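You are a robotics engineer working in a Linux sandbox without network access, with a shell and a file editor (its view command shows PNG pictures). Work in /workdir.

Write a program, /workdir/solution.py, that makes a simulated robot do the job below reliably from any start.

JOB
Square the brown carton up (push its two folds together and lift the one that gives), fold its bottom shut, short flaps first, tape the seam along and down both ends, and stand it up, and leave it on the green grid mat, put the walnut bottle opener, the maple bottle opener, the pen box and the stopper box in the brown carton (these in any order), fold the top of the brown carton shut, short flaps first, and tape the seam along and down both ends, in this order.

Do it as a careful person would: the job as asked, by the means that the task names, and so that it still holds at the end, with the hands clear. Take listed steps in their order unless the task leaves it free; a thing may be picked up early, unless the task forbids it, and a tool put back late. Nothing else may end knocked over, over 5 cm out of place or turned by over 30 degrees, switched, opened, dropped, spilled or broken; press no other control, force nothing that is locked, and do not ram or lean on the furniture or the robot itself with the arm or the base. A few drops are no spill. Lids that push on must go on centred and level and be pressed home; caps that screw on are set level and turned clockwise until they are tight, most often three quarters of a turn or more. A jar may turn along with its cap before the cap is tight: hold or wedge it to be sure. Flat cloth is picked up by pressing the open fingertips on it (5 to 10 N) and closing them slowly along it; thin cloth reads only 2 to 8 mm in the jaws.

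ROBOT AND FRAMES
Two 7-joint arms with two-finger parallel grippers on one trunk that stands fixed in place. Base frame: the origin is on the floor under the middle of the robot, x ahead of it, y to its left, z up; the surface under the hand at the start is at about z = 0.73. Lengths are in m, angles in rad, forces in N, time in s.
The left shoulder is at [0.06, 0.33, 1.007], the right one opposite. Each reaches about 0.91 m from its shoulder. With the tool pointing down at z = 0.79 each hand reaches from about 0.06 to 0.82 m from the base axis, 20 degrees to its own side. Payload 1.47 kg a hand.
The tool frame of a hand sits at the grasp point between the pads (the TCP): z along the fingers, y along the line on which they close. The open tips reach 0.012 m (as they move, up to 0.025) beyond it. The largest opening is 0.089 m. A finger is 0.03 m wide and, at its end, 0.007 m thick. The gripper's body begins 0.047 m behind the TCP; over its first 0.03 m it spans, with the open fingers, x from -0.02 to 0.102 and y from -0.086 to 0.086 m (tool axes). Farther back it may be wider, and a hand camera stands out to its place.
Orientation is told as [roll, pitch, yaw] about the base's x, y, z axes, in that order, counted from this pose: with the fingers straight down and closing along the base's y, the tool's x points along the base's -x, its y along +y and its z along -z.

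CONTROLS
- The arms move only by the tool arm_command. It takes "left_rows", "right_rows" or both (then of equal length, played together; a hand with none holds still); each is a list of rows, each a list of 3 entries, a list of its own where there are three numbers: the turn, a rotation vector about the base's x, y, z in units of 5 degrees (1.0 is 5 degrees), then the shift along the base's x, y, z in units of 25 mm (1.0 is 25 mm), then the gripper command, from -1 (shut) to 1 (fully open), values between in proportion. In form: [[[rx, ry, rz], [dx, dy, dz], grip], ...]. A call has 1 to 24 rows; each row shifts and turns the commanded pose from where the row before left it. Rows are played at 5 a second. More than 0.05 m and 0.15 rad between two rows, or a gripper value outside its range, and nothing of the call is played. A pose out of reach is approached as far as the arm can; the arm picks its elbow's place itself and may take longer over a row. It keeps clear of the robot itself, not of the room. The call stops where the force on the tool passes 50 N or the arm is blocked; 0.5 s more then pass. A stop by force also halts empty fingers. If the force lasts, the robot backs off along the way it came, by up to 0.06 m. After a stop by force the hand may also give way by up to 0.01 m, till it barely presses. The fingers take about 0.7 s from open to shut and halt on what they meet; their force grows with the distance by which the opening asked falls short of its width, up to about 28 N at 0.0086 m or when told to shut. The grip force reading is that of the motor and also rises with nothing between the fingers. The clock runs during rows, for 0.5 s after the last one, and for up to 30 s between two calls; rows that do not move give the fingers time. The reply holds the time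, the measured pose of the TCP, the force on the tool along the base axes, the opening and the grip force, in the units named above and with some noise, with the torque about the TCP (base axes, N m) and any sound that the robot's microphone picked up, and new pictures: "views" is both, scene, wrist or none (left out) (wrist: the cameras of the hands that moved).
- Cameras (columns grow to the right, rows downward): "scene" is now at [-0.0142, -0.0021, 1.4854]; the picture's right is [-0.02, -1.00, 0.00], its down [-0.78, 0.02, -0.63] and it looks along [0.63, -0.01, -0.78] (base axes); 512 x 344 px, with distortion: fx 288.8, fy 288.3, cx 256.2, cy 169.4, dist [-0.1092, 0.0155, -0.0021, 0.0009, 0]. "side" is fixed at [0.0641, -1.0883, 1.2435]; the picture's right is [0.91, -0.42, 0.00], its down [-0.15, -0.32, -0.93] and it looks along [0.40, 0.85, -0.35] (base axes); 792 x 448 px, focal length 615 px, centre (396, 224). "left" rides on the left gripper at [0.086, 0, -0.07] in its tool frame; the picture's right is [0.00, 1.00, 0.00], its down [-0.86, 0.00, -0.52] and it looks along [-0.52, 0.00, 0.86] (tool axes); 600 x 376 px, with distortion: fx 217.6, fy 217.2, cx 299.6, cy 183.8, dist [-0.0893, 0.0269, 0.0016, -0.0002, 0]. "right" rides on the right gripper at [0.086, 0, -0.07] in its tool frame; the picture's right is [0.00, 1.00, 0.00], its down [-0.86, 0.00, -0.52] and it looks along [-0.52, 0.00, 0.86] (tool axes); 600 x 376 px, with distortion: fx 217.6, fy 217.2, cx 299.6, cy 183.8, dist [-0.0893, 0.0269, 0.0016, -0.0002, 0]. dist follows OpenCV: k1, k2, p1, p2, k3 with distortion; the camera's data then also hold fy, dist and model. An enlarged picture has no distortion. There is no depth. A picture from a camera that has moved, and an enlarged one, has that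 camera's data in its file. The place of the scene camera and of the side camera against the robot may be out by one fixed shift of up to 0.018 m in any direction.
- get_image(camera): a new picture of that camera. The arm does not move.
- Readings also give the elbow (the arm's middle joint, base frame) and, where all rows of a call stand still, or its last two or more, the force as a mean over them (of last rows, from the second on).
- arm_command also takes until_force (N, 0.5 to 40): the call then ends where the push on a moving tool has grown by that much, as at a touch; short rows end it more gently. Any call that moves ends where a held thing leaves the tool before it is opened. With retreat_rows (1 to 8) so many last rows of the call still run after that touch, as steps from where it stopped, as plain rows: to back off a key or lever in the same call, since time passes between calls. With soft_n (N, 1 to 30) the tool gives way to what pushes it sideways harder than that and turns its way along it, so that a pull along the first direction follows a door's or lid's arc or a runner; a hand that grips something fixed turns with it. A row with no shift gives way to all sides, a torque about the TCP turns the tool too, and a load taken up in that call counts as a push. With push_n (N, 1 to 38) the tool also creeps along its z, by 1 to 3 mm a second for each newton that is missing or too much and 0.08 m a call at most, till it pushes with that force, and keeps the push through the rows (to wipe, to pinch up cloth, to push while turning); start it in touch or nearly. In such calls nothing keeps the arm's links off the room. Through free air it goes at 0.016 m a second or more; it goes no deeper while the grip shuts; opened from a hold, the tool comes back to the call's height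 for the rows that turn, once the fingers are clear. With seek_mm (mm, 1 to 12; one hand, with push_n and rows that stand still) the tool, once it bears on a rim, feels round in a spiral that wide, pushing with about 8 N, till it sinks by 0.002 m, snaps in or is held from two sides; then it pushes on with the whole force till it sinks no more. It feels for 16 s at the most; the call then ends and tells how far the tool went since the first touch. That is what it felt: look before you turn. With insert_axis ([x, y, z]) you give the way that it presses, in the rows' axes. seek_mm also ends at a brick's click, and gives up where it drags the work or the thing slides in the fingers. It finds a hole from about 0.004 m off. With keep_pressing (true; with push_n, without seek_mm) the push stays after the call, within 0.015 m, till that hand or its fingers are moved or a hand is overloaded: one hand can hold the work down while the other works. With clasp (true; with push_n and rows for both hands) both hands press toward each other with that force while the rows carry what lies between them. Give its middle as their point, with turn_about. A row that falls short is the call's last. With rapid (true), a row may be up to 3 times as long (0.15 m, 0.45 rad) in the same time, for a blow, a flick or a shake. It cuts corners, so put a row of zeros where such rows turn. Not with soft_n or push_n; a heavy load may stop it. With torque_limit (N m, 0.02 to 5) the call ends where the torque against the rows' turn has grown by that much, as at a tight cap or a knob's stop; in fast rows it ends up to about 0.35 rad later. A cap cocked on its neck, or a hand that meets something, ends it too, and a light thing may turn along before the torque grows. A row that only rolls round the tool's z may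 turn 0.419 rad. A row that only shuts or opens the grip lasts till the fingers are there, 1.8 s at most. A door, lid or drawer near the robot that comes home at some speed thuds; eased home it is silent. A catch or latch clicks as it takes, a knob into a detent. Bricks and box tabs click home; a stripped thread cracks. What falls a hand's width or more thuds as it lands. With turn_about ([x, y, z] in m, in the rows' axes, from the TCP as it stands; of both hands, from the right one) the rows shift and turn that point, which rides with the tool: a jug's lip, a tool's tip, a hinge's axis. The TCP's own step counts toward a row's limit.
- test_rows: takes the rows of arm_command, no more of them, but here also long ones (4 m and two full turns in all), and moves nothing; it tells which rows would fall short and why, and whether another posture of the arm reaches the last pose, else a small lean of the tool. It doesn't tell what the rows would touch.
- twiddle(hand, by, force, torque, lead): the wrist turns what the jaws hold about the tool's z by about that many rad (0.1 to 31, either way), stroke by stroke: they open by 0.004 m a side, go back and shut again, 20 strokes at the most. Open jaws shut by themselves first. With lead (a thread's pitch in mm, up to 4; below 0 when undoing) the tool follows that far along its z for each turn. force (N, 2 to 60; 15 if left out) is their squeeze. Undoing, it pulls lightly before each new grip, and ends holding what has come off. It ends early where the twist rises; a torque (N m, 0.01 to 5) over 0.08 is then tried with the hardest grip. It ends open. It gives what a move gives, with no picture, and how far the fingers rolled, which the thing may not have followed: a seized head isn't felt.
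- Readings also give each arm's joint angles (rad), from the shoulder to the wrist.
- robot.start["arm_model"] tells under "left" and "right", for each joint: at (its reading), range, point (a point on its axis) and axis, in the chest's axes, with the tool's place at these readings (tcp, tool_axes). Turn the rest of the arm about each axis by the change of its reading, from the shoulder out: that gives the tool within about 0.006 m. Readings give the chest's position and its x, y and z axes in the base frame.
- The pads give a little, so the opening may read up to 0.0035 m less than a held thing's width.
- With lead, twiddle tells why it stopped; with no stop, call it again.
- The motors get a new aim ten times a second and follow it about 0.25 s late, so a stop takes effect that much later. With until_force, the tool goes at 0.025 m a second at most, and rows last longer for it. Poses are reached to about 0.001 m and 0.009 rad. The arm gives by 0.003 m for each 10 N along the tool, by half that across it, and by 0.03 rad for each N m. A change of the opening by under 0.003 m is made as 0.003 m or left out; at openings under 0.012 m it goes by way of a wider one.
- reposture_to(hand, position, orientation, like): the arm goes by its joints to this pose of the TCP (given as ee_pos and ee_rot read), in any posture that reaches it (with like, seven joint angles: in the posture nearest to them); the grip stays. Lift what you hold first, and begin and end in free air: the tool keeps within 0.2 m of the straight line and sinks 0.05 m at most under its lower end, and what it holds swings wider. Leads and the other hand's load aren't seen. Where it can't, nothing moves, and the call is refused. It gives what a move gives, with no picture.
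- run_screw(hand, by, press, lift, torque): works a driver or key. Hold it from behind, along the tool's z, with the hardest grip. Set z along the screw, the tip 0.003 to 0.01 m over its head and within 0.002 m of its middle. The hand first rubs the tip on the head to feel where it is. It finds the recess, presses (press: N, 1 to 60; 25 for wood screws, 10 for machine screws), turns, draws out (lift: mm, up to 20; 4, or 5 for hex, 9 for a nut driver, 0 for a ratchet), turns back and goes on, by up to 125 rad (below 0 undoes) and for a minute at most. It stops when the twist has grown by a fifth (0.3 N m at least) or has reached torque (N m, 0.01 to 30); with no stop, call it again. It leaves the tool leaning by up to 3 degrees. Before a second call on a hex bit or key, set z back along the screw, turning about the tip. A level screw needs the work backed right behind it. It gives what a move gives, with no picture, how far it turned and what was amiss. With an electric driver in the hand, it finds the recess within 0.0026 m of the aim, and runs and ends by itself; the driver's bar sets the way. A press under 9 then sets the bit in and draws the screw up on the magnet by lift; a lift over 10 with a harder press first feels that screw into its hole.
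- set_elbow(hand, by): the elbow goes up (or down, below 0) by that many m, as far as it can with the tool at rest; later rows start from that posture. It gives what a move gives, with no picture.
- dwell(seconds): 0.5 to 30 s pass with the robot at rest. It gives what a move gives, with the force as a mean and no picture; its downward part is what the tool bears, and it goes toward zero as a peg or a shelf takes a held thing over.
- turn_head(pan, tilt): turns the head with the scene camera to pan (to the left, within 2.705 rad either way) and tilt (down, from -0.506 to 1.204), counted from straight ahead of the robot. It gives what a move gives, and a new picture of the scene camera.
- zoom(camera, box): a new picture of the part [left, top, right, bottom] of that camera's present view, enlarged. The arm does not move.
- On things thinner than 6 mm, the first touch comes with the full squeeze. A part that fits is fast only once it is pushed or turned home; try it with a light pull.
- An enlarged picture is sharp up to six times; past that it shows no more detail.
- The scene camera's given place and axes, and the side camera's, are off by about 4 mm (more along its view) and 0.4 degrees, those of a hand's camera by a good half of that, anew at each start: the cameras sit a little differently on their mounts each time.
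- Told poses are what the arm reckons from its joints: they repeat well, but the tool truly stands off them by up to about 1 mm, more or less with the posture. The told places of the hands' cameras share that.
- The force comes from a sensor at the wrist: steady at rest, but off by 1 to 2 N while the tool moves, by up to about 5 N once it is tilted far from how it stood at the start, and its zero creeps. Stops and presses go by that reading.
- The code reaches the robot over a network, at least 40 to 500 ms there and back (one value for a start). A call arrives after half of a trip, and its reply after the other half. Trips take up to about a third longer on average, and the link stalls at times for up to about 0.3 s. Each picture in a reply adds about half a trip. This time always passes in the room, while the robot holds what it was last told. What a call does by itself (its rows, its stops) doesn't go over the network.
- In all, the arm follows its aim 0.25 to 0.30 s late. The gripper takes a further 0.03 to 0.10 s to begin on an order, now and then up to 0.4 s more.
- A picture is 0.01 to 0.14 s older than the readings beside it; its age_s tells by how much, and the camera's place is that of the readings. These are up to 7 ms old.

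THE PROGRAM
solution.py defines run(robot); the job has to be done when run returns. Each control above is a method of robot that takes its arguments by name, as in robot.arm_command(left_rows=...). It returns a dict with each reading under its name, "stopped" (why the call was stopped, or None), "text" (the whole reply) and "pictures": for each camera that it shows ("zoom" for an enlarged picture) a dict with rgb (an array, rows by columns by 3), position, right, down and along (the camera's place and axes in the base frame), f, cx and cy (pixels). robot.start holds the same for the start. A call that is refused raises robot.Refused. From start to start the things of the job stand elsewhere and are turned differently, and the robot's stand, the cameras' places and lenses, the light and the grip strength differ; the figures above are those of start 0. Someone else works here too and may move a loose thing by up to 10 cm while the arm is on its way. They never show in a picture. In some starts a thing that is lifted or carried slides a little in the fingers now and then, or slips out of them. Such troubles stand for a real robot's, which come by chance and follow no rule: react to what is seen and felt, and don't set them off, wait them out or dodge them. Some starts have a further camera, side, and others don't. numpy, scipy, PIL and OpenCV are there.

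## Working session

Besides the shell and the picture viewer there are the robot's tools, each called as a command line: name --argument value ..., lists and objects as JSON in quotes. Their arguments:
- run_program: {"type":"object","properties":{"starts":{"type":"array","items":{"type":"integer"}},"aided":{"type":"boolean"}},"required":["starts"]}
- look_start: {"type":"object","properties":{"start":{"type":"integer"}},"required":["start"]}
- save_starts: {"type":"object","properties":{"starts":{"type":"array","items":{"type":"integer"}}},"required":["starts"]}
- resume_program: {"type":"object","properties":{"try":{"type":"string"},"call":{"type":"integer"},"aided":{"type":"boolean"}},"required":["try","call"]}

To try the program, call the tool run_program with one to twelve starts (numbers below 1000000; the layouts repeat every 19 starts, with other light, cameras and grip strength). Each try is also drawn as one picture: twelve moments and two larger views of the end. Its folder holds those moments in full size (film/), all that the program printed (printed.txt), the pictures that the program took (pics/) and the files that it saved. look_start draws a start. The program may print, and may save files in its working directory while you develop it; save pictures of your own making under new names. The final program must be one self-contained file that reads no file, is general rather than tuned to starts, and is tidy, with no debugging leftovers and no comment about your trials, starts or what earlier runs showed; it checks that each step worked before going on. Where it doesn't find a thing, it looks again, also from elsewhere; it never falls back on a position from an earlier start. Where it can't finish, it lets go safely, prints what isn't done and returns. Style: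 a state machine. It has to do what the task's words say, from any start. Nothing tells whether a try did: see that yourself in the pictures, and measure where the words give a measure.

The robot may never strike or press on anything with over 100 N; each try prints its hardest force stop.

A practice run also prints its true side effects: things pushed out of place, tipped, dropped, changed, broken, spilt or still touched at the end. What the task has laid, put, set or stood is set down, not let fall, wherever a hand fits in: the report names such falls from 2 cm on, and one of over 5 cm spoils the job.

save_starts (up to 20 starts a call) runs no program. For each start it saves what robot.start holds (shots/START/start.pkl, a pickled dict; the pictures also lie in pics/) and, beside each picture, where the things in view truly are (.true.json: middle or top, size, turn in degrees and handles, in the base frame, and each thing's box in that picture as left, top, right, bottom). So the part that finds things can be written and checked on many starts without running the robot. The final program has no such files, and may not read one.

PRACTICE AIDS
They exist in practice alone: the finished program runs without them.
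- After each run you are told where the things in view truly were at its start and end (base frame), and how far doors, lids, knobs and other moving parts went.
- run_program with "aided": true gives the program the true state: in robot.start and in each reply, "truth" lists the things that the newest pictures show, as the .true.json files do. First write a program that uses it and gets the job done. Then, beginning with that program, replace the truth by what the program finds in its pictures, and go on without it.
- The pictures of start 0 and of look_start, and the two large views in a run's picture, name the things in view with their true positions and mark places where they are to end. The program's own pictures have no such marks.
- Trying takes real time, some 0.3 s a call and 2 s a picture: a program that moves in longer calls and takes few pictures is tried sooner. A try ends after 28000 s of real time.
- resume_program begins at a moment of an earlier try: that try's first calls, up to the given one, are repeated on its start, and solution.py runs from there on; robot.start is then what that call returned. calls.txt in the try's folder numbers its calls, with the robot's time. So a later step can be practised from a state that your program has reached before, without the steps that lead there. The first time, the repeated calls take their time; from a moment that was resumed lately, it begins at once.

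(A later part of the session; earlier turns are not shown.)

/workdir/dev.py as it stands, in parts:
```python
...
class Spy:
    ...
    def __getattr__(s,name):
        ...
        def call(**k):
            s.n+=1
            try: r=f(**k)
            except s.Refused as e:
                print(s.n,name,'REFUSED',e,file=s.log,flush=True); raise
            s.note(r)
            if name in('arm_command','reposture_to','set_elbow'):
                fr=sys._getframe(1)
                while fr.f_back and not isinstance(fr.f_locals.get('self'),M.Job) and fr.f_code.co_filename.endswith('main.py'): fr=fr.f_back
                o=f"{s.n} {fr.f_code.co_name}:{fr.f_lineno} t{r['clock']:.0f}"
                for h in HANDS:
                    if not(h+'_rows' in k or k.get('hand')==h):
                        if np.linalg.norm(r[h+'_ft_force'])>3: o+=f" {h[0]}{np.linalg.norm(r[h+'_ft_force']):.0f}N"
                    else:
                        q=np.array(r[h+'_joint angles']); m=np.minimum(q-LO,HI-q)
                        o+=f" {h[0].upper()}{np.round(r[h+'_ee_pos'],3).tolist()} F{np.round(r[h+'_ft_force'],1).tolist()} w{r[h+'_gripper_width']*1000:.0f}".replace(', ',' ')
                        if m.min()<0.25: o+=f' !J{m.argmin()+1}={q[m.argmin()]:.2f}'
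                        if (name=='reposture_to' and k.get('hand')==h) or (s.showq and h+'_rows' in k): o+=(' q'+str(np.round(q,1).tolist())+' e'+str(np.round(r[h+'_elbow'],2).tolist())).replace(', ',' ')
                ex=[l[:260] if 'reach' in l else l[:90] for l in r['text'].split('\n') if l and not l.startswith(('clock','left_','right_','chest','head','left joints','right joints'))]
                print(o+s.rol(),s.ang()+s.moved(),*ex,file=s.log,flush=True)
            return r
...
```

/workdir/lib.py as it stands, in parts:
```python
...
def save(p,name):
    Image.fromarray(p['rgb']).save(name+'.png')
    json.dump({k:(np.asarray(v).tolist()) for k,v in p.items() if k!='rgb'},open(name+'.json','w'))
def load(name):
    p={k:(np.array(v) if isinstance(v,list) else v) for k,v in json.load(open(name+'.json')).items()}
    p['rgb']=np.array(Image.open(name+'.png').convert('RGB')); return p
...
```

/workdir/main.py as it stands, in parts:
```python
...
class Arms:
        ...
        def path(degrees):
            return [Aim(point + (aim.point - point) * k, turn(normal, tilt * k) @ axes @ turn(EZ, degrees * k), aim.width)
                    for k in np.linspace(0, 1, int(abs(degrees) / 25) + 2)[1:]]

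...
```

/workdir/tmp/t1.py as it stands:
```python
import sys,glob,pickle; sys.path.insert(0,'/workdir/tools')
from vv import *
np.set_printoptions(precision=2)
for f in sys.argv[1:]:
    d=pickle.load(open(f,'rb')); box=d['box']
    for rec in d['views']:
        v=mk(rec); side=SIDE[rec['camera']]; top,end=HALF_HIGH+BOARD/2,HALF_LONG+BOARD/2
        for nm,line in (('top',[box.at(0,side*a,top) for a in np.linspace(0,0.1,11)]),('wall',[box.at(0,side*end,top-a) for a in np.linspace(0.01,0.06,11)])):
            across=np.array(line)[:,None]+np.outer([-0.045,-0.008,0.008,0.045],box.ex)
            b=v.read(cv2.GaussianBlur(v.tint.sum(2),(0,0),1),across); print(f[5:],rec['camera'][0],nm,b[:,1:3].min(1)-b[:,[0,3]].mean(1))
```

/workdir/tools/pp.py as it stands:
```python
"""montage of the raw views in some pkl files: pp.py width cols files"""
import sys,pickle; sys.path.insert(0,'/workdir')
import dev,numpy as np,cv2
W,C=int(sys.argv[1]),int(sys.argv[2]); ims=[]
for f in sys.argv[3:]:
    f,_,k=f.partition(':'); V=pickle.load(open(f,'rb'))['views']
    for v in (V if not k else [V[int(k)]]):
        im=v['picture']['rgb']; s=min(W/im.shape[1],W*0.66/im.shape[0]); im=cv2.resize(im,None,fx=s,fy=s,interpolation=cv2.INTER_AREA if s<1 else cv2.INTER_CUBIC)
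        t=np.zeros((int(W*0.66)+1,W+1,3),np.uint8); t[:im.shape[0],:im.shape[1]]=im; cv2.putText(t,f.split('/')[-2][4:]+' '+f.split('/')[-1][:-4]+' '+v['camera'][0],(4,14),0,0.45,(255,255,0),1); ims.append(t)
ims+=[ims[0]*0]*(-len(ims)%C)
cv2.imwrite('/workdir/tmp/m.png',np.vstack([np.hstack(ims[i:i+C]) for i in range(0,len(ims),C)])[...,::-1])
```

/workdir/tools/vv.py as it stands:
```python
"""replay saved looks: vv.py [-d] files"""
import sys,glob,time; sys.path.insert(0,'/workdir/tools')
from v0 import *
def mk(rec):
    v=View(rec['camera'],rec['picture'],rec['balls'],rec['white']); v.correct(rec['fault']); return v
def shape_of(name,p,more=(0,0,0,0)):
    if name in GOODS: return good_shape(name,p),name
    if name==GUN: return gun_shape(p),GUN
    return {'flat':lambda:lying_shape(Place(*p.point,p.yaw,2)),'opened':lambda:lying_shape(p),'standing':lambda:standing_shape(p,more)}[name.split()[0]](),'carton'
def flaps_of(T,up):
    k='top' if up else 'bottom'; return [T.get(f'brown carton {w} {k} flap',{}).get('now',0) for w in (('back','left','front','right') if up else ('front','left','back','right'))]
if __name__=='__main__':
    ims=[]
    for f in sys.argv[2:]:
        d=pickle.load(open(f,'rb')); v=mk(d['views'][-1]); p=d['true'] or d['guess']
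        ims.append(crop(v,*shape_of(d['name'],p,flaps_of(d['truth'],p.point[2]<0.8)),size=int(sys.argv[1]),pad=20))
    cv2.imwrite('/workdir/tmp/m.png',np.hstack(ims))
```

```bash
cd /workdir && sed -i 's/ stops so far: [0-9]*, the hardest at [0-9]* N//' runs/061_start63/log.txt; sed -i "s/'left joints','right joints'))\]/'left joints','right joints','stops so far'))]/" dev.py; grep -E "hold|!!|tape (left|right)" runs/061_start63/log.txt | cut -c1-120 | head -40; python3 - <<'E'
import pickle,glob,sys
sys.path.insert(0,'/workdir')
import main
for d in sorted(glob.glob('runs/05[7]_*')+glob.glob('runs/061_*')):
    f=sorted(glob.glob(d+'/m*_seam.pkl'))[0]; m=pickle.load(open(f,'rb')); print(d,m['reading']['right_gripper_force'],m['reading']['right_gripper_width'])
E
for d in runs/057_start* runs/061_start*; do echo $d; grep -A9 "== short_flaps" $d/log.txt | grep -E "short_flaps:11(5[5-9])" | sed -E 's/^[0-9]+ short_flaps:[0-9]+ t[0-9]+ //; s/[LR]\[[^]]*\] //g; s/ (bb|bt|fb|ft|lw)[-0-9?]+//g; s/(lb|rb)(89|90)\??//g;s/ t90//' | grep -E "c\[" | head -8; done 2>&1 | cut -c1-130
```

```text
!! long_flaps: stopped in row 11 (left hand): the force on the tool passed its limit at 52 N (the readings are from afte
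   hold [-58.5 -16.9  -0.5   1.2   0.2] true [-59.5  16.9   3.2] 0.2
   hold None true [-57.9  16.7  39.1] -36.8
!! take_gun: the tape gun is not in the fingers as it should be
   hold [-57.9 -17.1  -1.    1.    0.2] true [-59.   17.    2.8] 0.2
   hold None true [-60.2  16.4  32.3] -33.5
!! take_gun: the tape gun is not in the fingers as it should be
   hold [-58.3 -17.1  -0.    0.9   0.3] true [-59.4  17.1   3.7] 0.0
   hold None true [-59.6  16.2  37.4] -35.5
!! take_gun: the tape gun is not in the fingers as it should be
   hold [-58.3 -17.1  -0.8   0.8   0.2] true [-60.   17.9   3.2] -0.1
   hold [-62.4 -17.   -1.3  -5.6   0.3] true [-59.9  16.8  10.3] -6.2
   hold [-62.3 -16.2  -1.1  -5.5   0.2] true [-59.3  16.9  10.4] -6.2
!! first_end: the left hand found nothing to press on
   hold [-58.9 -17.   -0.6   0.8   0.2] true [-60.   17.7   3.3] -0.1
   hold [-62.7 -16.5  -1.2  -4.7   0.3] true [-61.   16.3   9.7] -5.2
   hold [-61.4 -16.9  -1.   -4.    0.1] true [-61.   17.1   9.9] -5.4
   tape left [1. 1.]
   tape right [1. 0.]
!! the tape does not cover the seam and both ends
   hold [-57.4 -17.2  -0.6   0.7   0.3] true [-58.9  17.3   3.5] -0.2
   hold [-61.1 -16.8  -1.1  -5.2   0.2] true [-59.5  16.8  10.1] -5.6
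   hold [-61.4 -16.1  -1.3  -5.3   0.2] true [-59.5  16.4   9.7] -5.8
   tape left [1. 1.]
   tape right [1. 1.]
!! stow: the maple bottle opener met something on its way into the carton
!! stow: the maple bottle opener met something on its way into the carton
!! pick: a hand met something on its way
!! stow: the pen box met something on its way into the carton
!! stow: the pen box met something on its way into the carton
!! stow: the pen box met something on its way into the carton
!! short_flaps: the carton is not at the work place
!! short_flaps: stopped in row 10 (left hand): the force on the tool passed its limit at 57 N (the readings are from aft
!! short_flaps: stopped in row 10 (left hand): the force on the tool passed its limit at 59 N (the readings are from aft
!! short_flaps: stopped in row 10 (left hand): the force on the tool passed its limit at 57 N (the readings are from aft
!! short_flaps: stopped in row 10 (left hand): the force on the tool passed its limit at 57 N (the readings are from aft
!! short_flaps: stopped in row 10 (left hand): the force on the tool passed its limit at 57 N (the readings are from aft
!! short_flaps: stopped in row 11 (left hand): the force on the tool passed its limit at 55 N (the readings are from aft
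!! Not done: fold and tape its top
runs/057_start45 27.6 0.0221
runs/057_start50 24.8 0.0219
runs/057_start52 28.2 0.022
runs/057_start54 27.8 0.022
runs/057_start56 27.5 0.0219
runs/057_start59 27.7 0.0221
runs/061_start62 27.6 0.0218
runs/061_start63 20.5 0.022
runs/061_start65 28.1 0.0221
runs/061_start72 22.3 0.022
runs/057_start45
F[-1.3 4.5 2.4] w0 F[1.3 -3.6 1.9] w89 lb47 rb54 c[0.506, -0.173, 0.854] y-75.0
F[-1.6 6.3 7.7] w0 r4N lb79 rb55 c[0.507, -0.174, 0.854] y-75.0
l4N F[-0.1 -2.2 4.7] w90  rb91 c[0.507, -0.174, 0.854] y-75.0
F[-0.4 4.3 2.5] w0 F[0.4 -4.5 1.8] w89  lt52  rt51 c[0.662, -0.132, 0.78] y-77.0
F[0.0 4.7 5.8] w0 r4N  lt85  rt51 c[0.662, -0.132, 0.78] y-77.0
l4N F[0.9 -2.4 4.4] w89  lt90  rt90 c[0.662, -0.132, 0.78] y-77.0
F[0.4 0.5 -0.1] w0 r5N  lt89  rt90 c[0.662, -0.132, 0.78] y-77.0
runs/057_start50
F[0.6 3.1 3.3] w0 F[1.6 -4.4 1.5] w89 lb49 rb52 c[0.475, -0.195, 0.854] y-76.0
F[-0.6 4.0 8.3] w0 r4N lb82 rb53 c[0.476, -0.195, 0.854] y-76.0
l5N F[0.4 -2.2 4.5] w89   c[0.476, -0.195, 0.854] y-76.0
F[0.1 4.1 3.0] w0 F[1.4 -4.4 1.3] w89  lt51  rt51 r7? c[0.618, -0.155, 0.78] y-78.0
F[0.2 3.2 7.1] w0 r4N  lt87  rt52 r7? c[0.618, -0.155, 0.78] y-78.0
l4N F[1.4 -2.1 4.3] w89  lt91  rt91 r7? c[0.618, -0.155, 0.78] y-78.0
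F[0.8 -0.2 1.7] w0 r5N  lt90  rt91 r7? c[0.618, -0.155, 0.78] y-78.0
runs/057_start52
F[-1.6 3.4 2.2] w0 F[1.1 -4.2 1.4] w89 lb52 rb50 c[0.475, -0.17, 0.854] y-76.0
F[-1.4 3.4 6.2] w0 r4N lb85 rb50 c[0.475, -0.17, 0.854] y-76.0
F[-0.1 -1.9 4.1] w89 lb91  c[0.475, -0.17, 0.854] y-76.0
F[-0.1 0.0 0.0] w0 r4N   c[0.475, -0.17, 0.854] y-76.0
F[-0.5 3.2 1.8] w0 F[0.3 -4.5 1.1] w89  lt52  rt52 r7? c[0.622, -0.136, 0.78] y-79.0
F[-1.0 2.7 6.1] w0 r4N  lt87  rt52 r7? c[0.622, -0.136, 0.78] y-79.0
l3N F[0.0 -3.6 4.2] w89  lt91  rt91 r7? c[0.622, -0.136, 0.78] y-79.0
F[-0.4 -0.3 -0.1] w0 r4N  lt90  rt91 r7? c[0.622, -0.136, 0.78] y-79.0
runs/057_start54
F[-0.2 4.0 1.7] w0 F[0.5 -3.6 2.2] w89 lb43 rb56 c[0.479, -0.179, 0.854] y-76.0
F[-1.3 6.3 7.6] w0 r3N lb71 rb57 c[0.48, -0.18, 0.854] y-76.0
F[0.3 -2.0 5.0] w90 lb88  c[0.479, -0.18, 0.854] y-76.0
F[-1.5 5.0 1.0] w0 F[0.9 -3.4 1.6] w89  lt51  rt51 r7? c[0.614, -0.132, 0.78] y-79.0
F[-1.5 5.1 4.2] w0 r4N  lt85  rt51 r7? c[0.614, -0.132, 0.78] y-79.0
F[1.4 -2.2 4.3] w89  lt89  rt89 r7? c[0.614, -0.132, 0.78] y-79.0
runs/057_start56
F[-0.7 4.3 2.5] w0 F[0.4 -4.2 1.9] w89 lb47 rb54 c[0.508, -0.174, 0.854] y-76.0
F[-1.0 5.0 7.6] w0 r4N lb79 rb55 c[0.508, -0.175, 0.854] y-76.0
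l3N F[-0.5 -2.1 4.5] w89  rb91 c[0.508, -0.175, 0.854] y-76.0
F[-0.1 0.5 0.1] w0 r5N  rb91 c[0.508, -0.175, 0.854] y-76.0
F[0.0 3.3 1.8] w0 F[0.5 -5.0 2.2] w89  lt51  rt49 c[0.665, -0.133, 0.78] y-78.0
F[0.6 2.3 4.8] w0 r5N  lt86  rt50 c[0.665, -0.133, 0.78] y-78.0
l4N F[-0.3 -3.1 5.0] w89  lt88  rt88 c[0.665, -0.133, 0.78] y-78.0
runs/057_start59
F[-1.1 3.5 2.6] w0 F[1.2 -4.9 2.1] w89 lb47 rb53 c[0.506, -0.215, 0.854] y-76.0
F[-1.7 5.7 9.5] w0 r4N lb78 rb55 c[0.507, -0.216, 0.854] y-76.0
l4N F[-0.1 -2.4 4.1] w90   c[0.507, -0.216, 0.854] y-76.0
F[0.3 2.9 2.8] w0 F[0.2 -4.9 1.3] w89  lt51  rt50 c[0.662, -0.178, 0.78] y-79.0
F[-0.2 3.4 6.4] w0 r4N  lt86  rt51 c[0.662, -0.178, 0.78] y-79.0
l4N F[-0.4 -1.9 4.3] w89  lt90  rt90 c[0.662, -0.178, 0.78] y-79.0
runs/061_start62
F[-1.5 3.5 2.9] w0 F[0.8 -4.9 1.6] w89 lb55 rb46 c[0.474, -0.165, 0.854] y-76.0
F[-0.9 3.1 5.1] w0 r4N lb87 rb47 c[0.475, -0.165, 0.854] y-76.0
l4N F[0.7 -2.8 4.9] w89   c[0.474, -0.164, 0.854] y-76.0
runs/061_start63
F[-0.1 2.3 3.9] w0 F[0.3 -3.3 2.5] w89 lb38 rb60 c[0.482, -0.183, 0.854] y-75.0
F[-5.9 7.8 15.8] w0 r5N lb52 rb60 c[0.483, -0.183, 0.854] y-75.0
l13N F[3.5 -11.6 5.7] w85 lb75 rb97 c[0.482, -0.177, 0.859] y-75.0
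F[-0.8 -0.2 1.0] w0 F[0.7 -1.4 0.3] w89 lb53 rb55 c[0.477, -0.171, 0.854] y-75.0
F[-0.9 2.4 7.0] w0 lb86 rb56 c[0.479, -0.174, 0.854] y-75.0
l4N F[0.7 -2.9 3.8] w89 lb91 rb91 c[0.478, -0.174, 0.854] y-75.0
F[-0.8 2.1 0.7] w0 F[0.8 -0.7 -0.6] w89   r7? c[0.625, -0.14, 0.78] y-78.0 [sto at [576, -100, 756] y-69 t0] [pen at [545, -182, 7
F[-1.1 2.0 0.7] w0 F[0.1 -0.9 -0.4] w89   r7? c[0.625, -0.144, 0.78] y-79.0 [map at [549, -202, 748] y-161 t0] [sto at [577, -104,
runs/061_start65
F[-1.1 3.3 2.2] w0 F[0.4 -3.7 1.7] w89 lb47 rb53 c[0.477, -0.175, 0.854] y-75.0
F[-2.0 4.3 7.6] w0 r3N lb80 rb55 c[0.478, -0.176, 0.854] y-75.0
l4N F[-0.1 -2.2 4.5] w89 lb91 rb91 c[0.477, -0.176, 0.854] y-75.0
F[-1.1 2.2 2.4] w0 F[0.8 -4.5 2.5] w89  lt52  rt50 r7? c[0.609, -0.133, 0.78] y-76.0
F[-0.9 2.0 5.2] w0 r5N  lt87  rt51 r7? c[0.609, -0.133, 0.78] y-76.0
F[1.1 -2.8 4.6] w89  lt89  rt89 r7? c[0.609, -0.133, 0.78] y-76.0
runs/061_start72
F[-1.0 3.4 2.5] w0 F[0.3 -3.3 1.9] w89 lb44 rb56 c[0.478, -0.179, 0.854] y-76.0
F[-1.9 4.6 9.4] w0 r3N lb73 rb57 c[0.479, -0.18, 0.854] y-76.0
l4N F[0.6 -1.9 4.3] w90 lb88  c[0.479, -0.18, 0.854] y-76.0
F[-0.7 3.9 2.5] w0 F[1.2 -4.1 1.7] w89  lt52  rt50 c[0.614, -0.131, 0.78] y-77.0
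F[-0.6 3.3 6.2] w0 r4N  lt86  rt50 c[0.614, -0.131, 0.78] y-77.0
l4N F[1.0 -2.6 4.2] w89  lt89  rt88 c[0.614, -0.131, 0.78] y-77.0
```

```bash
cd /workdir && D=runs/061_start63 W=300 tools/lg turn_over | grep -A200 "== stow" | grep -vE "pick:|fetch:|back_off|see " | sed -E 's/ (bb|fb|lb|rb)(89|90)\??//g; s/ lw(89|90)\??//' | awk 'NR<=14 || /^5[01][0-9] |^57[5-9]|^58[0-9]|^61[0-6]/' | cut -c1-250
```

```text
== stow
393 stow:1522 t786 L[0.519 0.181 0.98] F[0.0 -1.0 -0.7] w42 q[-0.0 -0.1 0.2 2.2 0.6 0.9 -1.6] e[0.08 0.32 1.3] 
395 stow:1536 t789 L[0.554 -0.167 0.986] F[0.0 -0.6 -0.8] w42 
396 stow:1538 t795 L[0.55 -0.168 0.861] F[-0.3 -0.1 -1.4] w42 bt4 r7? c[0.619, -0.131, 0.78] y-75.0 t90 stopped in row 18 (left hand): the force on the tool changed by as much as was asked; the 
397 stow:1544 t798 L[0.554 -0.168 0.987] F[0.1 -0.7 -0.8] w42 
!! stow: the maple bottle opener met something on its way into the carton
== review_goods
399 review_goods:916 t799 L[0.554 -0.168 0.982] F[0.0 -0.7 -0.8] w42 
== fetch
402 set_down:1497 t804 L[0.465 0.263 0.8] F[0.2 -0.4 -0.6] w42 
403 set_down:1498 t808 L[0.466 0.263 0.761] F[0.3 0.1 0.3] w42  stopped in row 15 (left hand): the force on the tool changed by as much as was asked; the 
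404 set_down:1503 t810 L[0.466 0.263 0.761] F[0.4 -0.1 0.0] w52  [map at [462, 241, 741] y170 t0]
== pick
== stow
500 stow:1536 t996 L[0.536 -0.168 0.986] F[-0.2 -0.7 -0.3] w42 
501 stow:1538 t1003 L[0.524 -0.172 0.824] F[1.1 -0.2 -0.8] w42 bt3 r7? c[0.6, -0.129, 0.78] y-73.0 t90 [map at [530, -195, 748] y-154 t0] [sto at [543, -94, 756] y-65 t0]
502 set_down:1497 t1004 L[0.524 -0.172 0.824] F[0.7 -0.3 -0.5] w42 
503 set_down:1498 t1007 L[0.524 -0.172 0.794] F[-0.2 -0.4 1.1] w42  stopped in row 13 (left hand): the force on the tool changed by as much as was asked; the 
504 set_down:1503 t1008 L[0.524 -0.172 0.793] F[0.8 -0.4 0.5] w51 bt3 r7? c[0.598, -0.129, 0.78] y-73.0 t90 [wal at [530, -195, 770] y-157 t0]
505 stow:1541 t1009 L[0.523 -0.166 0.803] F[0.3 -0.1 0.2] w51 
506 stow:1544 t1013 L[0.537 -0.168 0.985] F[-0.1 -0.6 0.0] w51 bt3 r7? c[0.597, -0.129, 0.78] y-72.0 t90
508 stow:1547 t1015 L[0.501 0.18 0.98] F[-0.5 -0.7 0.5] w51 
516 stow:1522 t1028 L[0.502 0.18 0.98] F[-0.3 -0.5 -0.4] w40 q[-0.1 -0.2 0.2 2.3 0.7 0.9 -1.5] e[0.06 0.32 1.3] 
518 stow:1536 t1032 L[0.528 -0.165 0.984] F[-0.4 -0.6 -0.4] w40 
519 stow:1538 t1038 L[0.52 -0.168 0.857] F[0.3 -0.5 0.2] w40 bt2 r7? c[0.597, -0.129, 0.78] y-72.0 t90 stopped in row 19 (left hand): the force on the tool changed by as much as was asked; the 
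576 stow:1522 t1150 L[0.492 0.178 0.98] F[-0.5 -1.1 -0.3] w39 q[-0.0 -0.2 0.2 2.3 0.7 0.9 -1.5] e[0.05 0.32 1.3] 
578 stow:1536 t1153 L[0.525 -0.166 0.985] F[-0.3 -0.8 -0.6] w39 
579 stow:1538 t1159 L[0.514 -0.169 0.845] F[0.5 -0.4 -0.4] w39 r7? c[0.591, -0.128, 0.78] y-71.0 t90 [wal at [525, -196, 770] y-156 t0]
580 set_down:1497 t1160 L[0.514 -0.169 0.845] F[0.4 -0.2 -0.8] w39 
581 set_down:1498 t1163 L[0.515 -0.169 0.816] F[-0.1 -0.3 0.2] w39 bt3 r7? c[0.592, -0.128, 0.78] y-71.0 t90 stopped in row 13 (left hand): the force on the tool changed by as much as was asked; the 
582 set_down:1503 t1165 L[0.515 -0.169 0.815] F[0.8 0.0 -0.7] w48 bt3 r7? c[0.589, -0.128, 0.78] y-71.0 t90 [sto at [531, -95, 756] y-63 t0] [pen at [516, -182, 794] y-154 t0]
583 stow:1541 t1166 L[0.514 -0.163 0.826] F[0.0 -0.1 -1.2] w49 bt3 r7? c[0.588, -0.128, 0.78] y-71.0 t90
584 stow:1544 t1169 L[0.525 -0.165 0.985] F[-0.6 -0.6 0.3] w49 
586 stow:1547 t1172 L[0.49 0.179 0.98] F[0.1 -0.5 -0.1] w49 
587 stow:1550 t1174 L[0.359 0.52 1.12] F[-0.1 0.3 0.1] w49 q[-0.4 -0.4 -0.1 2.0 -0.0 1.5 -0.5] e[-0.0 0.31 1.3] 
612 short_flaps:1152 t1216 L[0.518 0.018 0.97] F[-0.3 -0.1 0.0] w0 
613 short_flaps:1153 t1220 R[0.583 -0.229 0.984] F[0.4 0.5 -0.8] w89 
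614 short_flaps:1154 t1221 L[0.521 0.003 0.949] F[-0.2 -0.4 0.2] w0 R[0.583 -0.228 0.949] F[-0.1 0.7 -0.7] w89 
615 short_flaps:1155 t1223 L[0.523 -0.001 0.888] F[-0.2 -0.3 0.1] w0 R[0.584 -0.228 0.884] F[-0.3 0.3 -0.8] w89 
616 short_flaps:1157 t1225 L[0.539 -0.021 0.89] F[-0.8 2.1 0.7] w0 R[0.581 -0.218 0.883] F[0.8 -0.7 -0.6] w89 bt3 r7? c[0.625, -0.14, 0.78] y-78.0 t90 [sto at [576, -100, 756] y-69 t0] [pen at [545, -182, 794] y-159 t0] stopped in row 10 (left hand):
```

```bash
cd /workdir && grep -E "hold|!!|tape (left|right)" runs/061_start72/log.txt | cut -c1-120; python3 tools/pp.py 420 3 runs/061_start72/p*_tape.pkl >/dev/null; python3 tmp/t1.py runs/061_start72/p*_tape.pkl | grep wall
```

```text
   hold [-61.2 -18.3   0.7   0.2   0.4] true [-58.5  17.4   2.9] -0.0
   hold [-61.9 -18.1  -1.    0.5   0.2] true [-58.9  17.4   3.4] -0.5
   hold [-61.4 -17.7  -0.5   0.2   0.1] true [-59.1  17.8   3.2] -0.2
   tape left [1. 1.]
   tape right [1. 1.]
   hold [-61.2 -18.    0.6   0.2   0.3] true [-59.6  16.5   2.8] -0.1
   hold [-61.8 -18.3  -1.   -0.    0.3] true [-59.6  18.1   3.9] -1.1
   hold [-61.4 -17.4  -0.3  -0.    0.1] true [-59.4  17.    3.7] -1.0
   tape left [1. 1.]
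   tape right [1. 0.]
!! the tape does not cover the seam and both ends
   hold [-61.1 -18.2   1.2   0.5   0.5] true [-58.3  17.1   3.2] 0.1
   hold [-61.8 -17.2  -0.6   0.1  -0.2] true [-57.6  17.4   3. ] 0.1
   hold [-61.4 -17.7   0.1   0.2   0.3] true [-59.   17.7   3.3] -0.0
   tape left [1. 1.]
   tape right [1.   0.55]
!! the tape does not cover the seam and both ends
   hold [-60.9 -18.6   1.8   0.7   0.4] true [-59.4  16.7   4.2] 0.1
   hold [-61.2 -18.4   1.1   0.9  -0.1] true [-59.4  18.1   5.5] 0.1
   hold [-61.  -17.5   0.9   0.6   0.2] true [-59.5  17.8   4.4] 0.0
   tape left [1. 1.]
   tape right [1. 1.]
!! The job is done.
061_start72/p141_tape.pkl l wall [0.44 0.42 0.41 0.41 0.4  0.41 0.42 0.42 0.4  0.41 0.3 ]
061_start72/p144_tape.pkl r wall [0.84 0.8  0.79 0.81 0.81 0.83 0.84 0.83 0.83 0.83 0.44]
061_start72/p336_tape.pkl l wall [0.48 0.45 0.45 0.46 0.47 0.48 0.55 0.66 0.73 0.74 0.76]
061_start72/p339_tape.pkl r wall [-0.01 -0.   -0.   -0.   -0.    0.    0.26  0.83  0.89  0.88  0.88]
061_start72/p414_tape.pkl l wall [0.46 0.46 0.46 0.46 0.45 0.45 0.52 0.65 0.73 0.73 0.74]
061_start72/p417_tape.pkl r wall [-0.01 -0.    0.27  0.87  0.89  0.9   0.91  0.92  0.9   0.91  0.92]
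061_start72/p492_tape.pkl l wall [0.49 0.48 0.47 0.47 0.48 0.48 0.53 0.68 0.74 0.75 0.76]
061_start72/p495_tape.pkl r wall [0.9  0.87 0.87 0.87 0.87 0.87 0.86 0.87 0.87 0.87 0.87]
```

```bash
cd /workdir && for r in 061_start72 061_start63; do echo $r; grep -E "first_end:12(69|70|71|72|73)|== first_end|hold " runs/$r/log.txt | grep -vE "hold (None|\[-5)" | sed -E 's/ (bb|fb|lb|rb|lw|bt|ft|lt|rt)(89|90)\??//g; s/first_end://; s/R\[[^]]*\] //; s/ w22//; s/ t90//; s/ !J6=[-0-9.]*//' | cut -c1-150 | grep -vE "rol -?[0-9.]+ 1[5-9]\.[0-9] (6|7|10) |^   hold"; done
```

```text
061_start72
== first_end
95 1270 t209 l15N F[0.3 0.0 -2.7] rol -133.8 -43.4 -40 true -134.6 -44.5 x0.7 
96 1272 t210 l15N F[0.4 -0.1 -2.9] rol -130.4 -43.6 -40 true -130.0 -43.3 x1.9 
97 1272 t212 l15N F[0.3 -0.1 -2.7] rol -126.4 -43.0 -40 true -126.6 -44.5 x1.5 
98 1272 t213 l15N F[0.8 -2.7 -2.3] rol -124.3 -44.1 -39 true -125.1 -44.6 x0.8 
99 1272 t214 l15N F[0.9 -3.9 -2.3] rol -123.8 -44.6 -39 true -124.3 -46.3 x-0.0  heard: rip
100 1273 t220 l15N F[0.2 -0.4 -2.7] rol -122.5 10.6 -19 true -122.8 9.7 x1.4 c[0.481, -0.18, 0.854] y-76.0 heard: rip
== first_end
288 1270 t632 l15N F[0.1 0.1 -2.5] rol -134.3 -43.0 -40 true -133.4 -43.6 x1.9 
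289 1272 t633 l16N F[0.2 0.3 -2.7] rol -130.1 -43.4 -40 true -129.8 -45.5 x0.2 
290 1272 t634 l16N F[-0.3 0.3 -2.7] rol -126.4 -43.6 -40 true -126.8 -45.7 x1.3 
291 1272 t635 l16N F[0.8 -2.1 -2.4] rol -124.5 -44.5 -39 true -124.3 -46.4 x2.1 
292 1272 t637 l16N F[0.9 -3.9 -2.5] rol -124.3 -46.2 -39 true -123.8 -47.6 x1.0  heard: rip
293 1273 t642 l16N F[0.1 0.3 -2.8] rol -121.9 10.3 -19 true -123.3 8.7 x0.8 
== first_end
364 1270 t792 l17N F[0.0 0.4 -2.4] rol -135.0 -41.9 -40 true -135.7 -42.2 x-0.9 
365 1272 t793 l17N F[-0.2 0.6 -2.5] rol -130.6 -42.3 -40 true -131.0 -43.5 x1.6 
366 1272 t794 l17N F[0.1 0.8 -2.6] rol -126.3 -41.8 -40 true -126.9 -42.5 x1.6 
367 1272 t795 l17N F[0.5 -2.0 -2.2] rol -125.4 -43.5 -39 true -125.1 -44.1 x1.2 
368 1272 t796 l17N F[1.0 -4.2 -1.9] rol -124.6 -44.5 -39 true -125.0 -45.6 x2.7  heard: rip
369 1273 t802 l16N F[-0.2 0.5 -2.4] rol -123.5 10.8 -19 true -126.2 9.0 x-0.6 c[0.617, -0.132, 0.78] y-77.0 heard: rip
== first_end
443 1270 t953 l16N F[-0.6 0.6 -2.5] rol -134.9 -43.3 -40 true -135.4 -44.5 x1.7 
444 1272 t954 l16N F[-0.4 0.3 -2.9] rol -129.9 -43.3 -40 true -130.3 -44.5 x1.9 
445 1272 t956 l16N F[-0.5 0.4 -3.1] rol -126.0 -43.5 -40 true -126.6 -46.1 x1.8 
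446 1272 t957 l16N F[0.4 -2.1 -2.4] rol -124.9 -45.1 -39 true -125.5 -47.6 x3.3 
447 1272 t958 l16N F[0.4 -3.5 -2.4] rol -124.1 -45.3 -39 true -124.3 -46.6 x2.7  heard: rip
448 1273 t964 l16N F[-0.6 0.5 -2.8] rol -124.2 9.9 -18 true -126.0 7.8 x1.7  heard: rip
061_start63
== first_end
== first_end
239 1270 t461 l15N F[2.8 -0.7 -2.2] rol -133.4 -42.5 -40 true -132.3 -45.2 x0.7 
240 1272 t462 l15N F[2.5 -0.9 -2.1] rol -129.8 -42.8 -40 true -128.0 -45.2 x-0.3 
241 1272 t464 l16N F[3.1 -3.4 -2.0] rol -128.3 -44.5 -39 true -126.9 -46.6 x1.1 
242 1272 t465 l15N F[3.5 -4.9 -1.8] rol -127.6 -44.8 -39 true -126.3 -47.3 x1.6  heard: rip
243 1273 t470 l15N F[2.4 -1.0 -2.0] rol -126.0 11.2 -19 true -126.1 8.7 x2.4 
== first_end
316 1270 t620 l15N F[2.1 -0.6 -2.5] rol -134.0 -43.0 -40 true -133.3 -45.5 x1.1 
317 1272 t621 l15N F[2.1 -0.2 -2.5] rol -130.1 -43.0 -40 true -128.3 -44.0 x0.2 
318 1272 t622 l15N F[1.9 -1.2 -2.6] rol -126.4 -43.4 -40 true -125.8 -45.2 x-0.3 
319 1272 t623 l15N F[2.8 -3.6 -2.3] rol -126.3 -44.8 -39 true -126.9 -48.5 x0.7 
320 1272 t624 l15N F[3.1 -4.7 -2.1] rol -125.6 -45.6 -39 true -125.6 -48.5 x0.2  heard: rip
321 1273 t630 l15N F[2.0 -0.7 -2.8] rol -122.9 9.9 -19 true -123.7 7.7 x1.3  heard: rip
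```

```bash
cd /workdir
sed -n 15,50p runs/060_start72/calls.txt | tr '\n' ';'; ls runs/060_start72/film runs/060_start72/pics | grep -v json | head -50 | tr '\n' ' '; grep -E "see flat|square:" runs/061_start72/log.txt | head -12 | cut -c1-200
```

```text
15 17.6 s zoom;16 17.9 s zoom;17 18.8 s zoom;18 23.6 s reposture_to;19 26.5 s reposture_to;20 26.6 s get_image;21 28.7 s arm_command;22 31.6 s arm_command;23 32.4 s arm_command;24 35.9 s arm_command;25 37.1 s arm_command;26 40.4 s arm_command;27 41.8 s arm_command;28 43.2 s arm_command;29 45.1 s arm_command;30 48.5 s arm_command;31 52.3 s reposture_to;32 55.2 s reposture_to;33 55.3 s zoom;34 61.4 s zoom;35 66.2 s reposture_to;36 69.0 s reposture_to;37 69.1 s get_image;38 71.0 s arm_command;39 71.1 s get_image;40 72.0 s zoom;41 73.0 s zoom;42 75.6 s arm_command;43 77.8 s arm_command;44 81.7 s reposture_to;45 84.6 s reposture_to;46 84.7 s zoom;47 91.2 s zoom;48 95.9 s reposture_to;49 98.9 s reposture_to;50 99.0 s get_image;runs/060_start72/film: 00_0s.png 01_36s.png 02_76s.png 03_121s.png 04_181s.png 05_257s.png 06_405s.png 07_559s.png 08_729s.png 09_856s.png 10_1004s.png 11_1120s.png  runs/060_start72/pics: 000_left.png 000_right.png 000_scene.png 000_side.png 002_left.png 003_right.png 006_left.png 008_right.png 012_scene.png 013_zoom.png 014_zoom.png 015_zoom.png 016_zoom.png 017_zoom.png 018_zoom.png 019_zoom.png 023_left.png 041_zoom.png 042_zoom.png 047_left.png 049_left.png 050_zoom.png 051_zoom.png 058_zoom.png 059_zoom.png 064_left.png 066_left.png 067_zoom.png 068_zoom.png 075_zoom.png 076_zoom.png 081_left.png 083_left.png 084_zoom.png 085_zoom.png    see flat carton scene 1 q1.00 [] err [1.  1.1] 0.0 sh2
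18 square:1035 t23 L[0.588 -0.004 0.9] F[0.1 0.0 0.1] w89 q[0.5 0.6 0.1 1.4 -0.0 1.1 2.2] e[0.24 0.22 1.22] 
19 square:1035 t26 R[0.589 -0.414 0.899] F[-0.1 -0.1 -0.3] w89 q[0.0 0.3 -0.2 1.9 0.1 1.0 1.4] e[0.19 -0.34 1.27] 
   see flat carton left 1 q0.72 [] err [ 0.3 -1. ] 0.3 sh2
21 square:1040 t28 L[0.59 -0.002 0.811] F[0.2 0.0 -0.1] w50 R[0.589 -0.415 0.811] F[-0.1 -0.1 0.1] w50 
22 square:1041 t31 L[0.59 -0.003 0.756] F[0.0 0.2 0.0] w50 R[0.59 -0.415 0.756] F[-0.6 0.1 0.2] w50 
23 square:1042 t33 L[0.589 -0.006 0.755] F[0.2 0.0 -0.1] w50 
24 square:1043 t36 R[0.59 -0.404 0.756] F[0.1 -0.7 -0.2] w50  c[0.588, -0.129, 0.732] y-90.0 t0 stopped in row 15 (right hand): the force on the tool changed by as much as was asked; the
25 square:1045 t38 l3N R[0.59 -0.402 0.756] F[-0.2 -3.8 -0.2] w50  c[0.588, -0.127, 0.732] y-90.0 t0
26 square:1068 t41 L[0.593 -0.024 0.865] F[-0.5 13.2 3.1] w50 R[0.588 -0.409 0.754] F[0.4 -12.9 -4.3] w50  c[0.59, -0.145, 0.809] y-91.0 t18
27 square:1068 t42 L[0.592 -0.038 0.891] F[-0.5 16.5 5.3] w51 R[0.585 -0.414 0.753] F[0.7 -15.9 -6.1] w50 lw7 c[0.588, -0.154, 0.824] y-91.0 t24
28 square:1068 t45 L[0.572 -0.056 0.895] F[0.3 4.2 1.5] w50 R[0.571 -0.398 0.807] F[0.5 -3.7 -0.8] w50 lw63 c[0.57, -0.158, 0.803] y-90.0 t40
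```

```bash
cd /workdir && python3 - <<'E'
from PIL import Image
fs=['023_left','041_zoom','047_left','049_left','050_zoom','051_zoom']
ims=[Image.open(f'runs/060_start72/pics/{f}.png').convert('RGB') for f in fs]
W=600
ims=[i.resize((W,int(i.height*W/i.width))) for i in ims]
H=max(i.height for i in ims)
m=Image.new('RGB',(W*3,H*2))
for k,i in enumerate(ims): m.paste(i,(k%3*W,k//3*H))
m.save('tmp/m.png'); print(m.size)
E
grep -n "see flat" runs/05[2-7]*/log.txt runs/061*/log.txt | grep left | cut -c1-120
```

```text
(1800, 810)
runs/054_start29/log.txt:29:   see flat carton left 1 q0.96 [] err [-0.1 -1.2] -0.4 sh2
runs/054_start32/log.txt:19:   see flat carton left 1 q0.96 [] err [ 0.5 -3.8] 0.2 sh2
runs/057_start45/log.txt:29:   see flat carton left 1 q0.91 [] err [ 2.2 -0.6] -0.2 sh2
runs/057_start50/log.txt:19:   see flat carton left 1 q0.86 [] err [-0.5 -1.8] 0.3 sh2
runs/057_start52/log.txt:31:   see flat carton left 1 q0.82 [] err [-0.1 -4. ] -0.3 sh2
runs/057_start54/log.txt:30:   see flat carton left 1 q0.90 [] err [0.4 0.4] -0.5 sh2
runs/057_start56/log.txt:19:   see flat carton left 1 q0.86 [] err [ 1.3 -1.4] 0.3 sh2
runs/057_start59/log.txt:29:   see flat carton left 1 q0.74 [] err [-1.5 -4.2] -0.3 sh2
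runs/061_start62/log.txt:19:   see flat carton left 1 q0.96 [] err [ 0.3 -1.4] 0.1 sh2
runs/061_start63/log.txt:19:   see flat carton left 1 q0.78 [] err [ 0.9 -0.1] -0.3 sh2
runs/061_start65/log.txt:20:   see flat carton left 1 q0.88 [] err [-0.8 -1.6] 0.5 sh2
runs/061_start72/log.txt:19:   see flat carton left 1 q0.72 [] err [ 0.3 -1. ] 0.3 sh2
```

View /workdir/tmp/m.png

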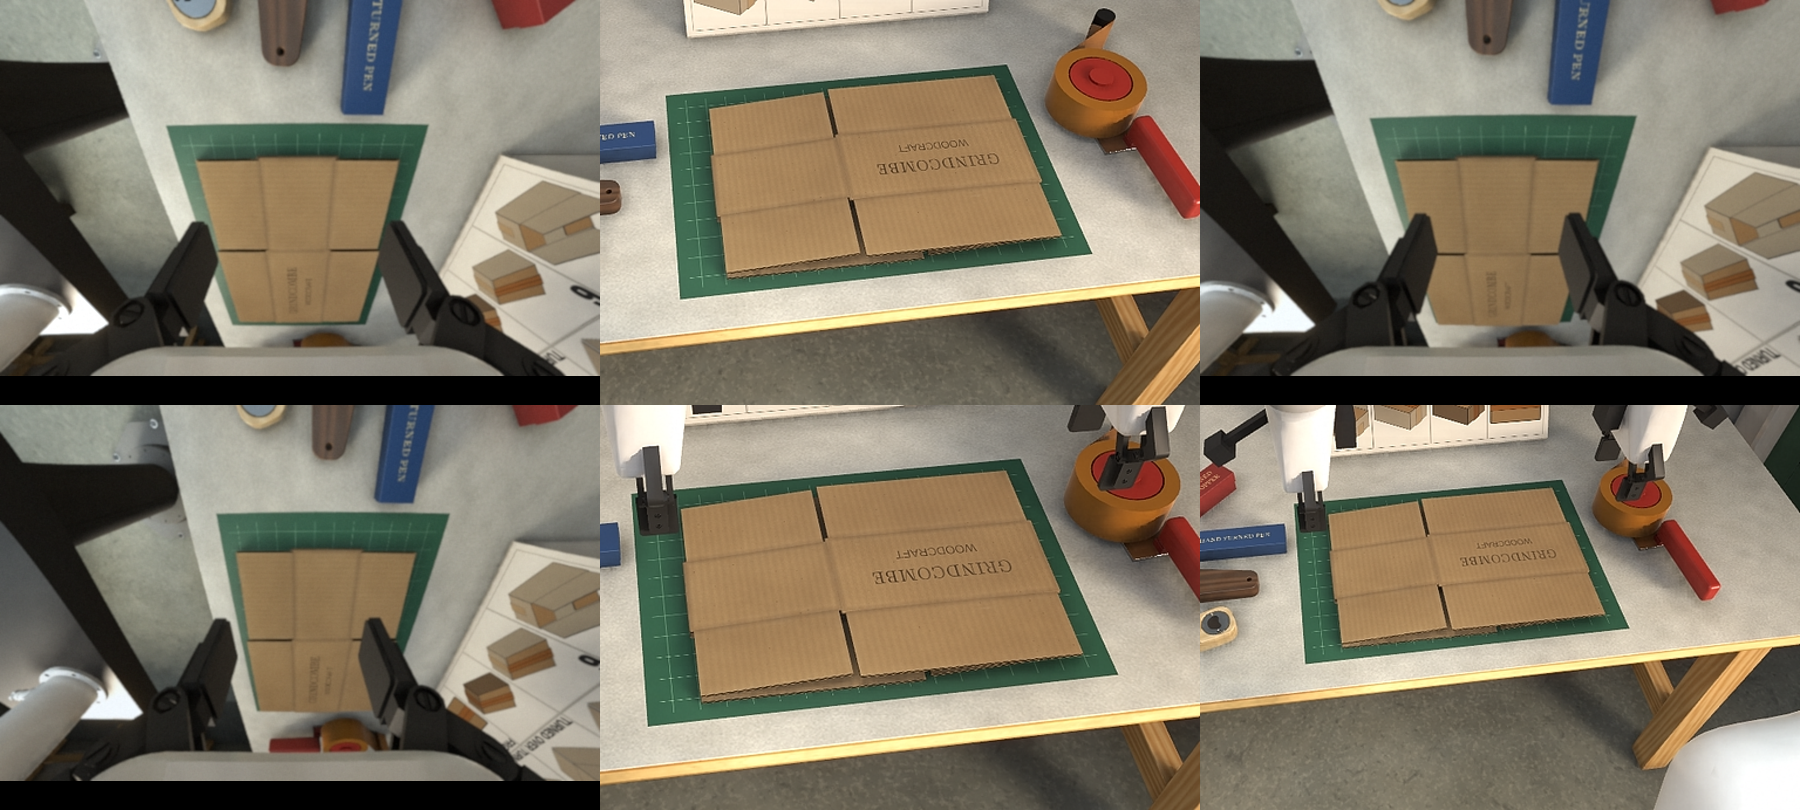

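```bash
cd /workdir && for d in runs/05[1-7]_start* runs/061_start*; do [ -f $d/log.txt ] || continue; a=$(grep -A14 "== square" $d/log.txt | grep -E " square:" | sed -n '8,11p' | sed -E 's/^[0-9]+ square:[0-9]+ t[0-9]+ //; s/[LR]\[[^]]*\] //g; s/ w[0-9]+//g; s/c\[[^]]*\] y[-0-9.]+//; s/l[0-9]N //; s/ +/ /g' | tr '\n' '|'); [ -n "$a" ] && echo "${d:5} $a"; done | cut -c1-220; python3 - <<'E'
import json
t=json.load(open('/workdir/shots/0/pics/000_scene.true.json')) if False else None
import glob
f=sorted(glob.glob('/workdir/shots/0/**/*scene*.true.json',recursive=True))[0]
t=json.load(open(f)); t=t if isinstance(t,list) else t.get('things',t)
for x in t:
    if 'wall' in x['name'] or x['name']=='brown carton': print({k:v for k,v in x.items() if k not in('box',)})
E
```

```text
051_start29 F[0.1 18.2 4.5] F[0.1 -15.4 -1.6] t18|F[-0.9 7.1 4.4] F[-0.5 -7.2 -0.9] lw40 t39|F[-0.9 5.5 3.3] F[-0.9 -4.6 0.0] lw63 t41|F[-0.8 3.9 2.5] F[-1.1 -3.3 1.3] lw93 t45|
051_start35 F[-2.6 15.3 3.8] F[2.9 -15.2 -5.0] t17|F[-0.9 6.3 3.6] F[1.1 -5.1 -1.2] lw40 t39|F[-0.9 4.7 1.9] F[-0.1 -5.2 -0.4] lw62 t40|F[-0.4 3.3 1.2] F[-0.5 -3.6 0.9] lw93 t45|
054_start29 F[-0.4 5.8 1.3] F[0.0 -6.1 -2.2] lw31 t30|F[0.1 6.0 2.8] F[0.0 -6.5 -1.8] lw40 t39|F[-1.0 5.3 2.8] F[-0.9 -4.4 0.0] lw62 t41|F[-0.4 3.0 1.2] F[-1.1 -3.2 0.1] lw93 t45|
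054_start32 F[4.6 12.3 3.2] F[-4.2 -10.4 -1.6] t18|F[5.6 18.4 6.8] F[-8.6 -14.1 0.5] t23|F[-0.1 4.9 2.1] F[-1.1 -4.2 -0.4] lw62 t40|F[-0.4 3.2 1.3] F[-0.8 -2.9 0.2] lw93 t45|
057_start45 F[-4.5 11.8 2.7] F[4.2 -11.6 -4.2] t17|F[-2.2 5.8 2.9] F[1.2 -4.4 -0.8] lw41 t39|F[0.1 3.8 1.4] F[0.7 -3.3 -0.3] lw63 t40|F[0.6 3.6 1.0] F[0.5 -2.3 -0.1] lw94 t46|
057_start50 F[-1.1 13.7 4.1] F[0.7 -13.9 -4.3] t18|F[-0.1 6.2 3.6] F[0.3 -5.3 -1.5] lw40 t39|F[0.2 3.7 2.3] F[0.3 -3.3 -0.6] lw62 t40|F[-0.2 2.4 1.6] F[-0.2 -2.2 0.0] lw94 t46|
057_start52 F[-0.4 15.9 3.9] F[0.5 -15.8 -5.2] t18|F[-0.8 7.4 3.5] F[-0.2 -5.8 -1.9] lw40 t39|F[-0.6 5.2 2.7] F[-1.0 -4.0 -0.3] lw63 t40|F[-0.8 3.7 2.1] F[-0.4 -2.8 0.0] lw94 t45|
057_start54 F[-2.8 16.3 4.1] F[2.6 -16.0 -4.9] t17|F[-1.5 6.9 3.3] F[0.4 -6.0 -1.2] lw40 t38|F[-1.1 4.2 1.0] F[0.3 -4.0 -0.6] lw62 t41|F[-0.8 3.0 0.1] F[-0.4 -2.5 -0.1] lw94 t46|
057_start56 F[-1.3 13.6 3.0] F[1.1 -13.3 -4.2] t17|F[-0.6 5.4 2.0] F[0.6 -5.3 -1.6] lw40 t38|F[-0.1 3.5 0.9] F[0.5 -4.3 -0.5] lw62 t40|F[0.1 1.9 -0.1] F[0.3 -2.4 0.3] lw94 t45|
057_start59 F[-1.0 13.2 3.3] F[1.3 -12.9 -3.8] t18|F[-0.2 6.0 2.9] F[0.8 -6.0 -1.4] lw40 t39|F[0.5 4.6 2.2] F[0.8 -4.3 -0.1] lw63 t41|F[1.3 3.5 1.7] F[0.5 -2.8 0.0] lw94 t45|
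061_start62 F[-0.9 14.4 3.8] F[0.5 -14.1 -4.3] t18|F[-0.6 6.2 3.3] F[0.1 -5.7 -1.8] lw40 t39|F[0.2 3.8 1.8] F[-0.1 -3.4 -0.7] lw62 t40|F[-0.8 3.3 1.6] F[-0.5 -2.3 -0.4] lw93 t45|
061_start63 F[-6.3 14.5 3.5] F[6.4 -14.2 -5.0] t17|F[-3.0 7.4 4.7] F[3.1 -5.7 -1.2] lw40 t39|F[-1.0 4.9 2.3] F[1.2 -4.2 -0.3] lw63 t41 [tape at [531, -493, 759] y0 t0]|F[0.8 3.1 1.1] F[-0.3 -3.0 0.2] lw93 t46|
061_start65 F[-4.3 15.1 3.9] F[3.9 -14.8 -4.8] t18|F[-5.4 22.1 7.9] F[4.7 -20.5 -6.2] t22|F[-2.0 6.2 3.8] F[0.1 -4.7 -0.2] lw63 t40|F[-0.7 3.8 1.9] F[0.0 -2.3 -0.2] lw94 t45|
061_start72 F[-0.5 13.2 3.1] F[0.4 -12.9 -4.3] t18|F[-0.5 16.5 5.3] F[0.7 -15.9 -6.1] lw7 t24|F[0.3 4.2 1.5] F[0.5 -3.7 -0.8] lw63 t40|F[0.0 2.6 0.9] F[0.9 -2.4 0.1] lw94 t45|
{'name': 'brown carton', 'centre': [0.532, -0.108, 0.732], 'size': [0.22, 0.096, 0.004], 'yaw': -69.0, 'tilt': 0, 'foot_top_z': [0.73, 0.733]}
{'name': 'brown carton back wall', 'centre': [0.586, -0.247, 0.741], 'moves': 'turns', 'axis': [-0.93, -0.36, 0.0], 'pivot': [0.626, -0.35, 0.739], 'now': 178.0, 'shut_open': [90.0, 0.0]}
{'name': 'brown carton right wall', 'centre': [0.599, -0.28, 0.734], 'moves': 'turns', 'axis': [-0.93, -0.36, 0.0], 'pivot': [0.572, -0.21, 0.733], 'now': 2.0, 'shut_open': [90.0, 0.0]}
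{'name': 'brown carton left wall', 'centre': [0.52, -0.075, 0.738], 'moves': 'turns', 'axis': [-0.93, -0.36, 0.0], 'pivot': [0.547, -0.145, 0.739], 'now': 2.0, 'shut_open': [90.0, 0.0]}
```

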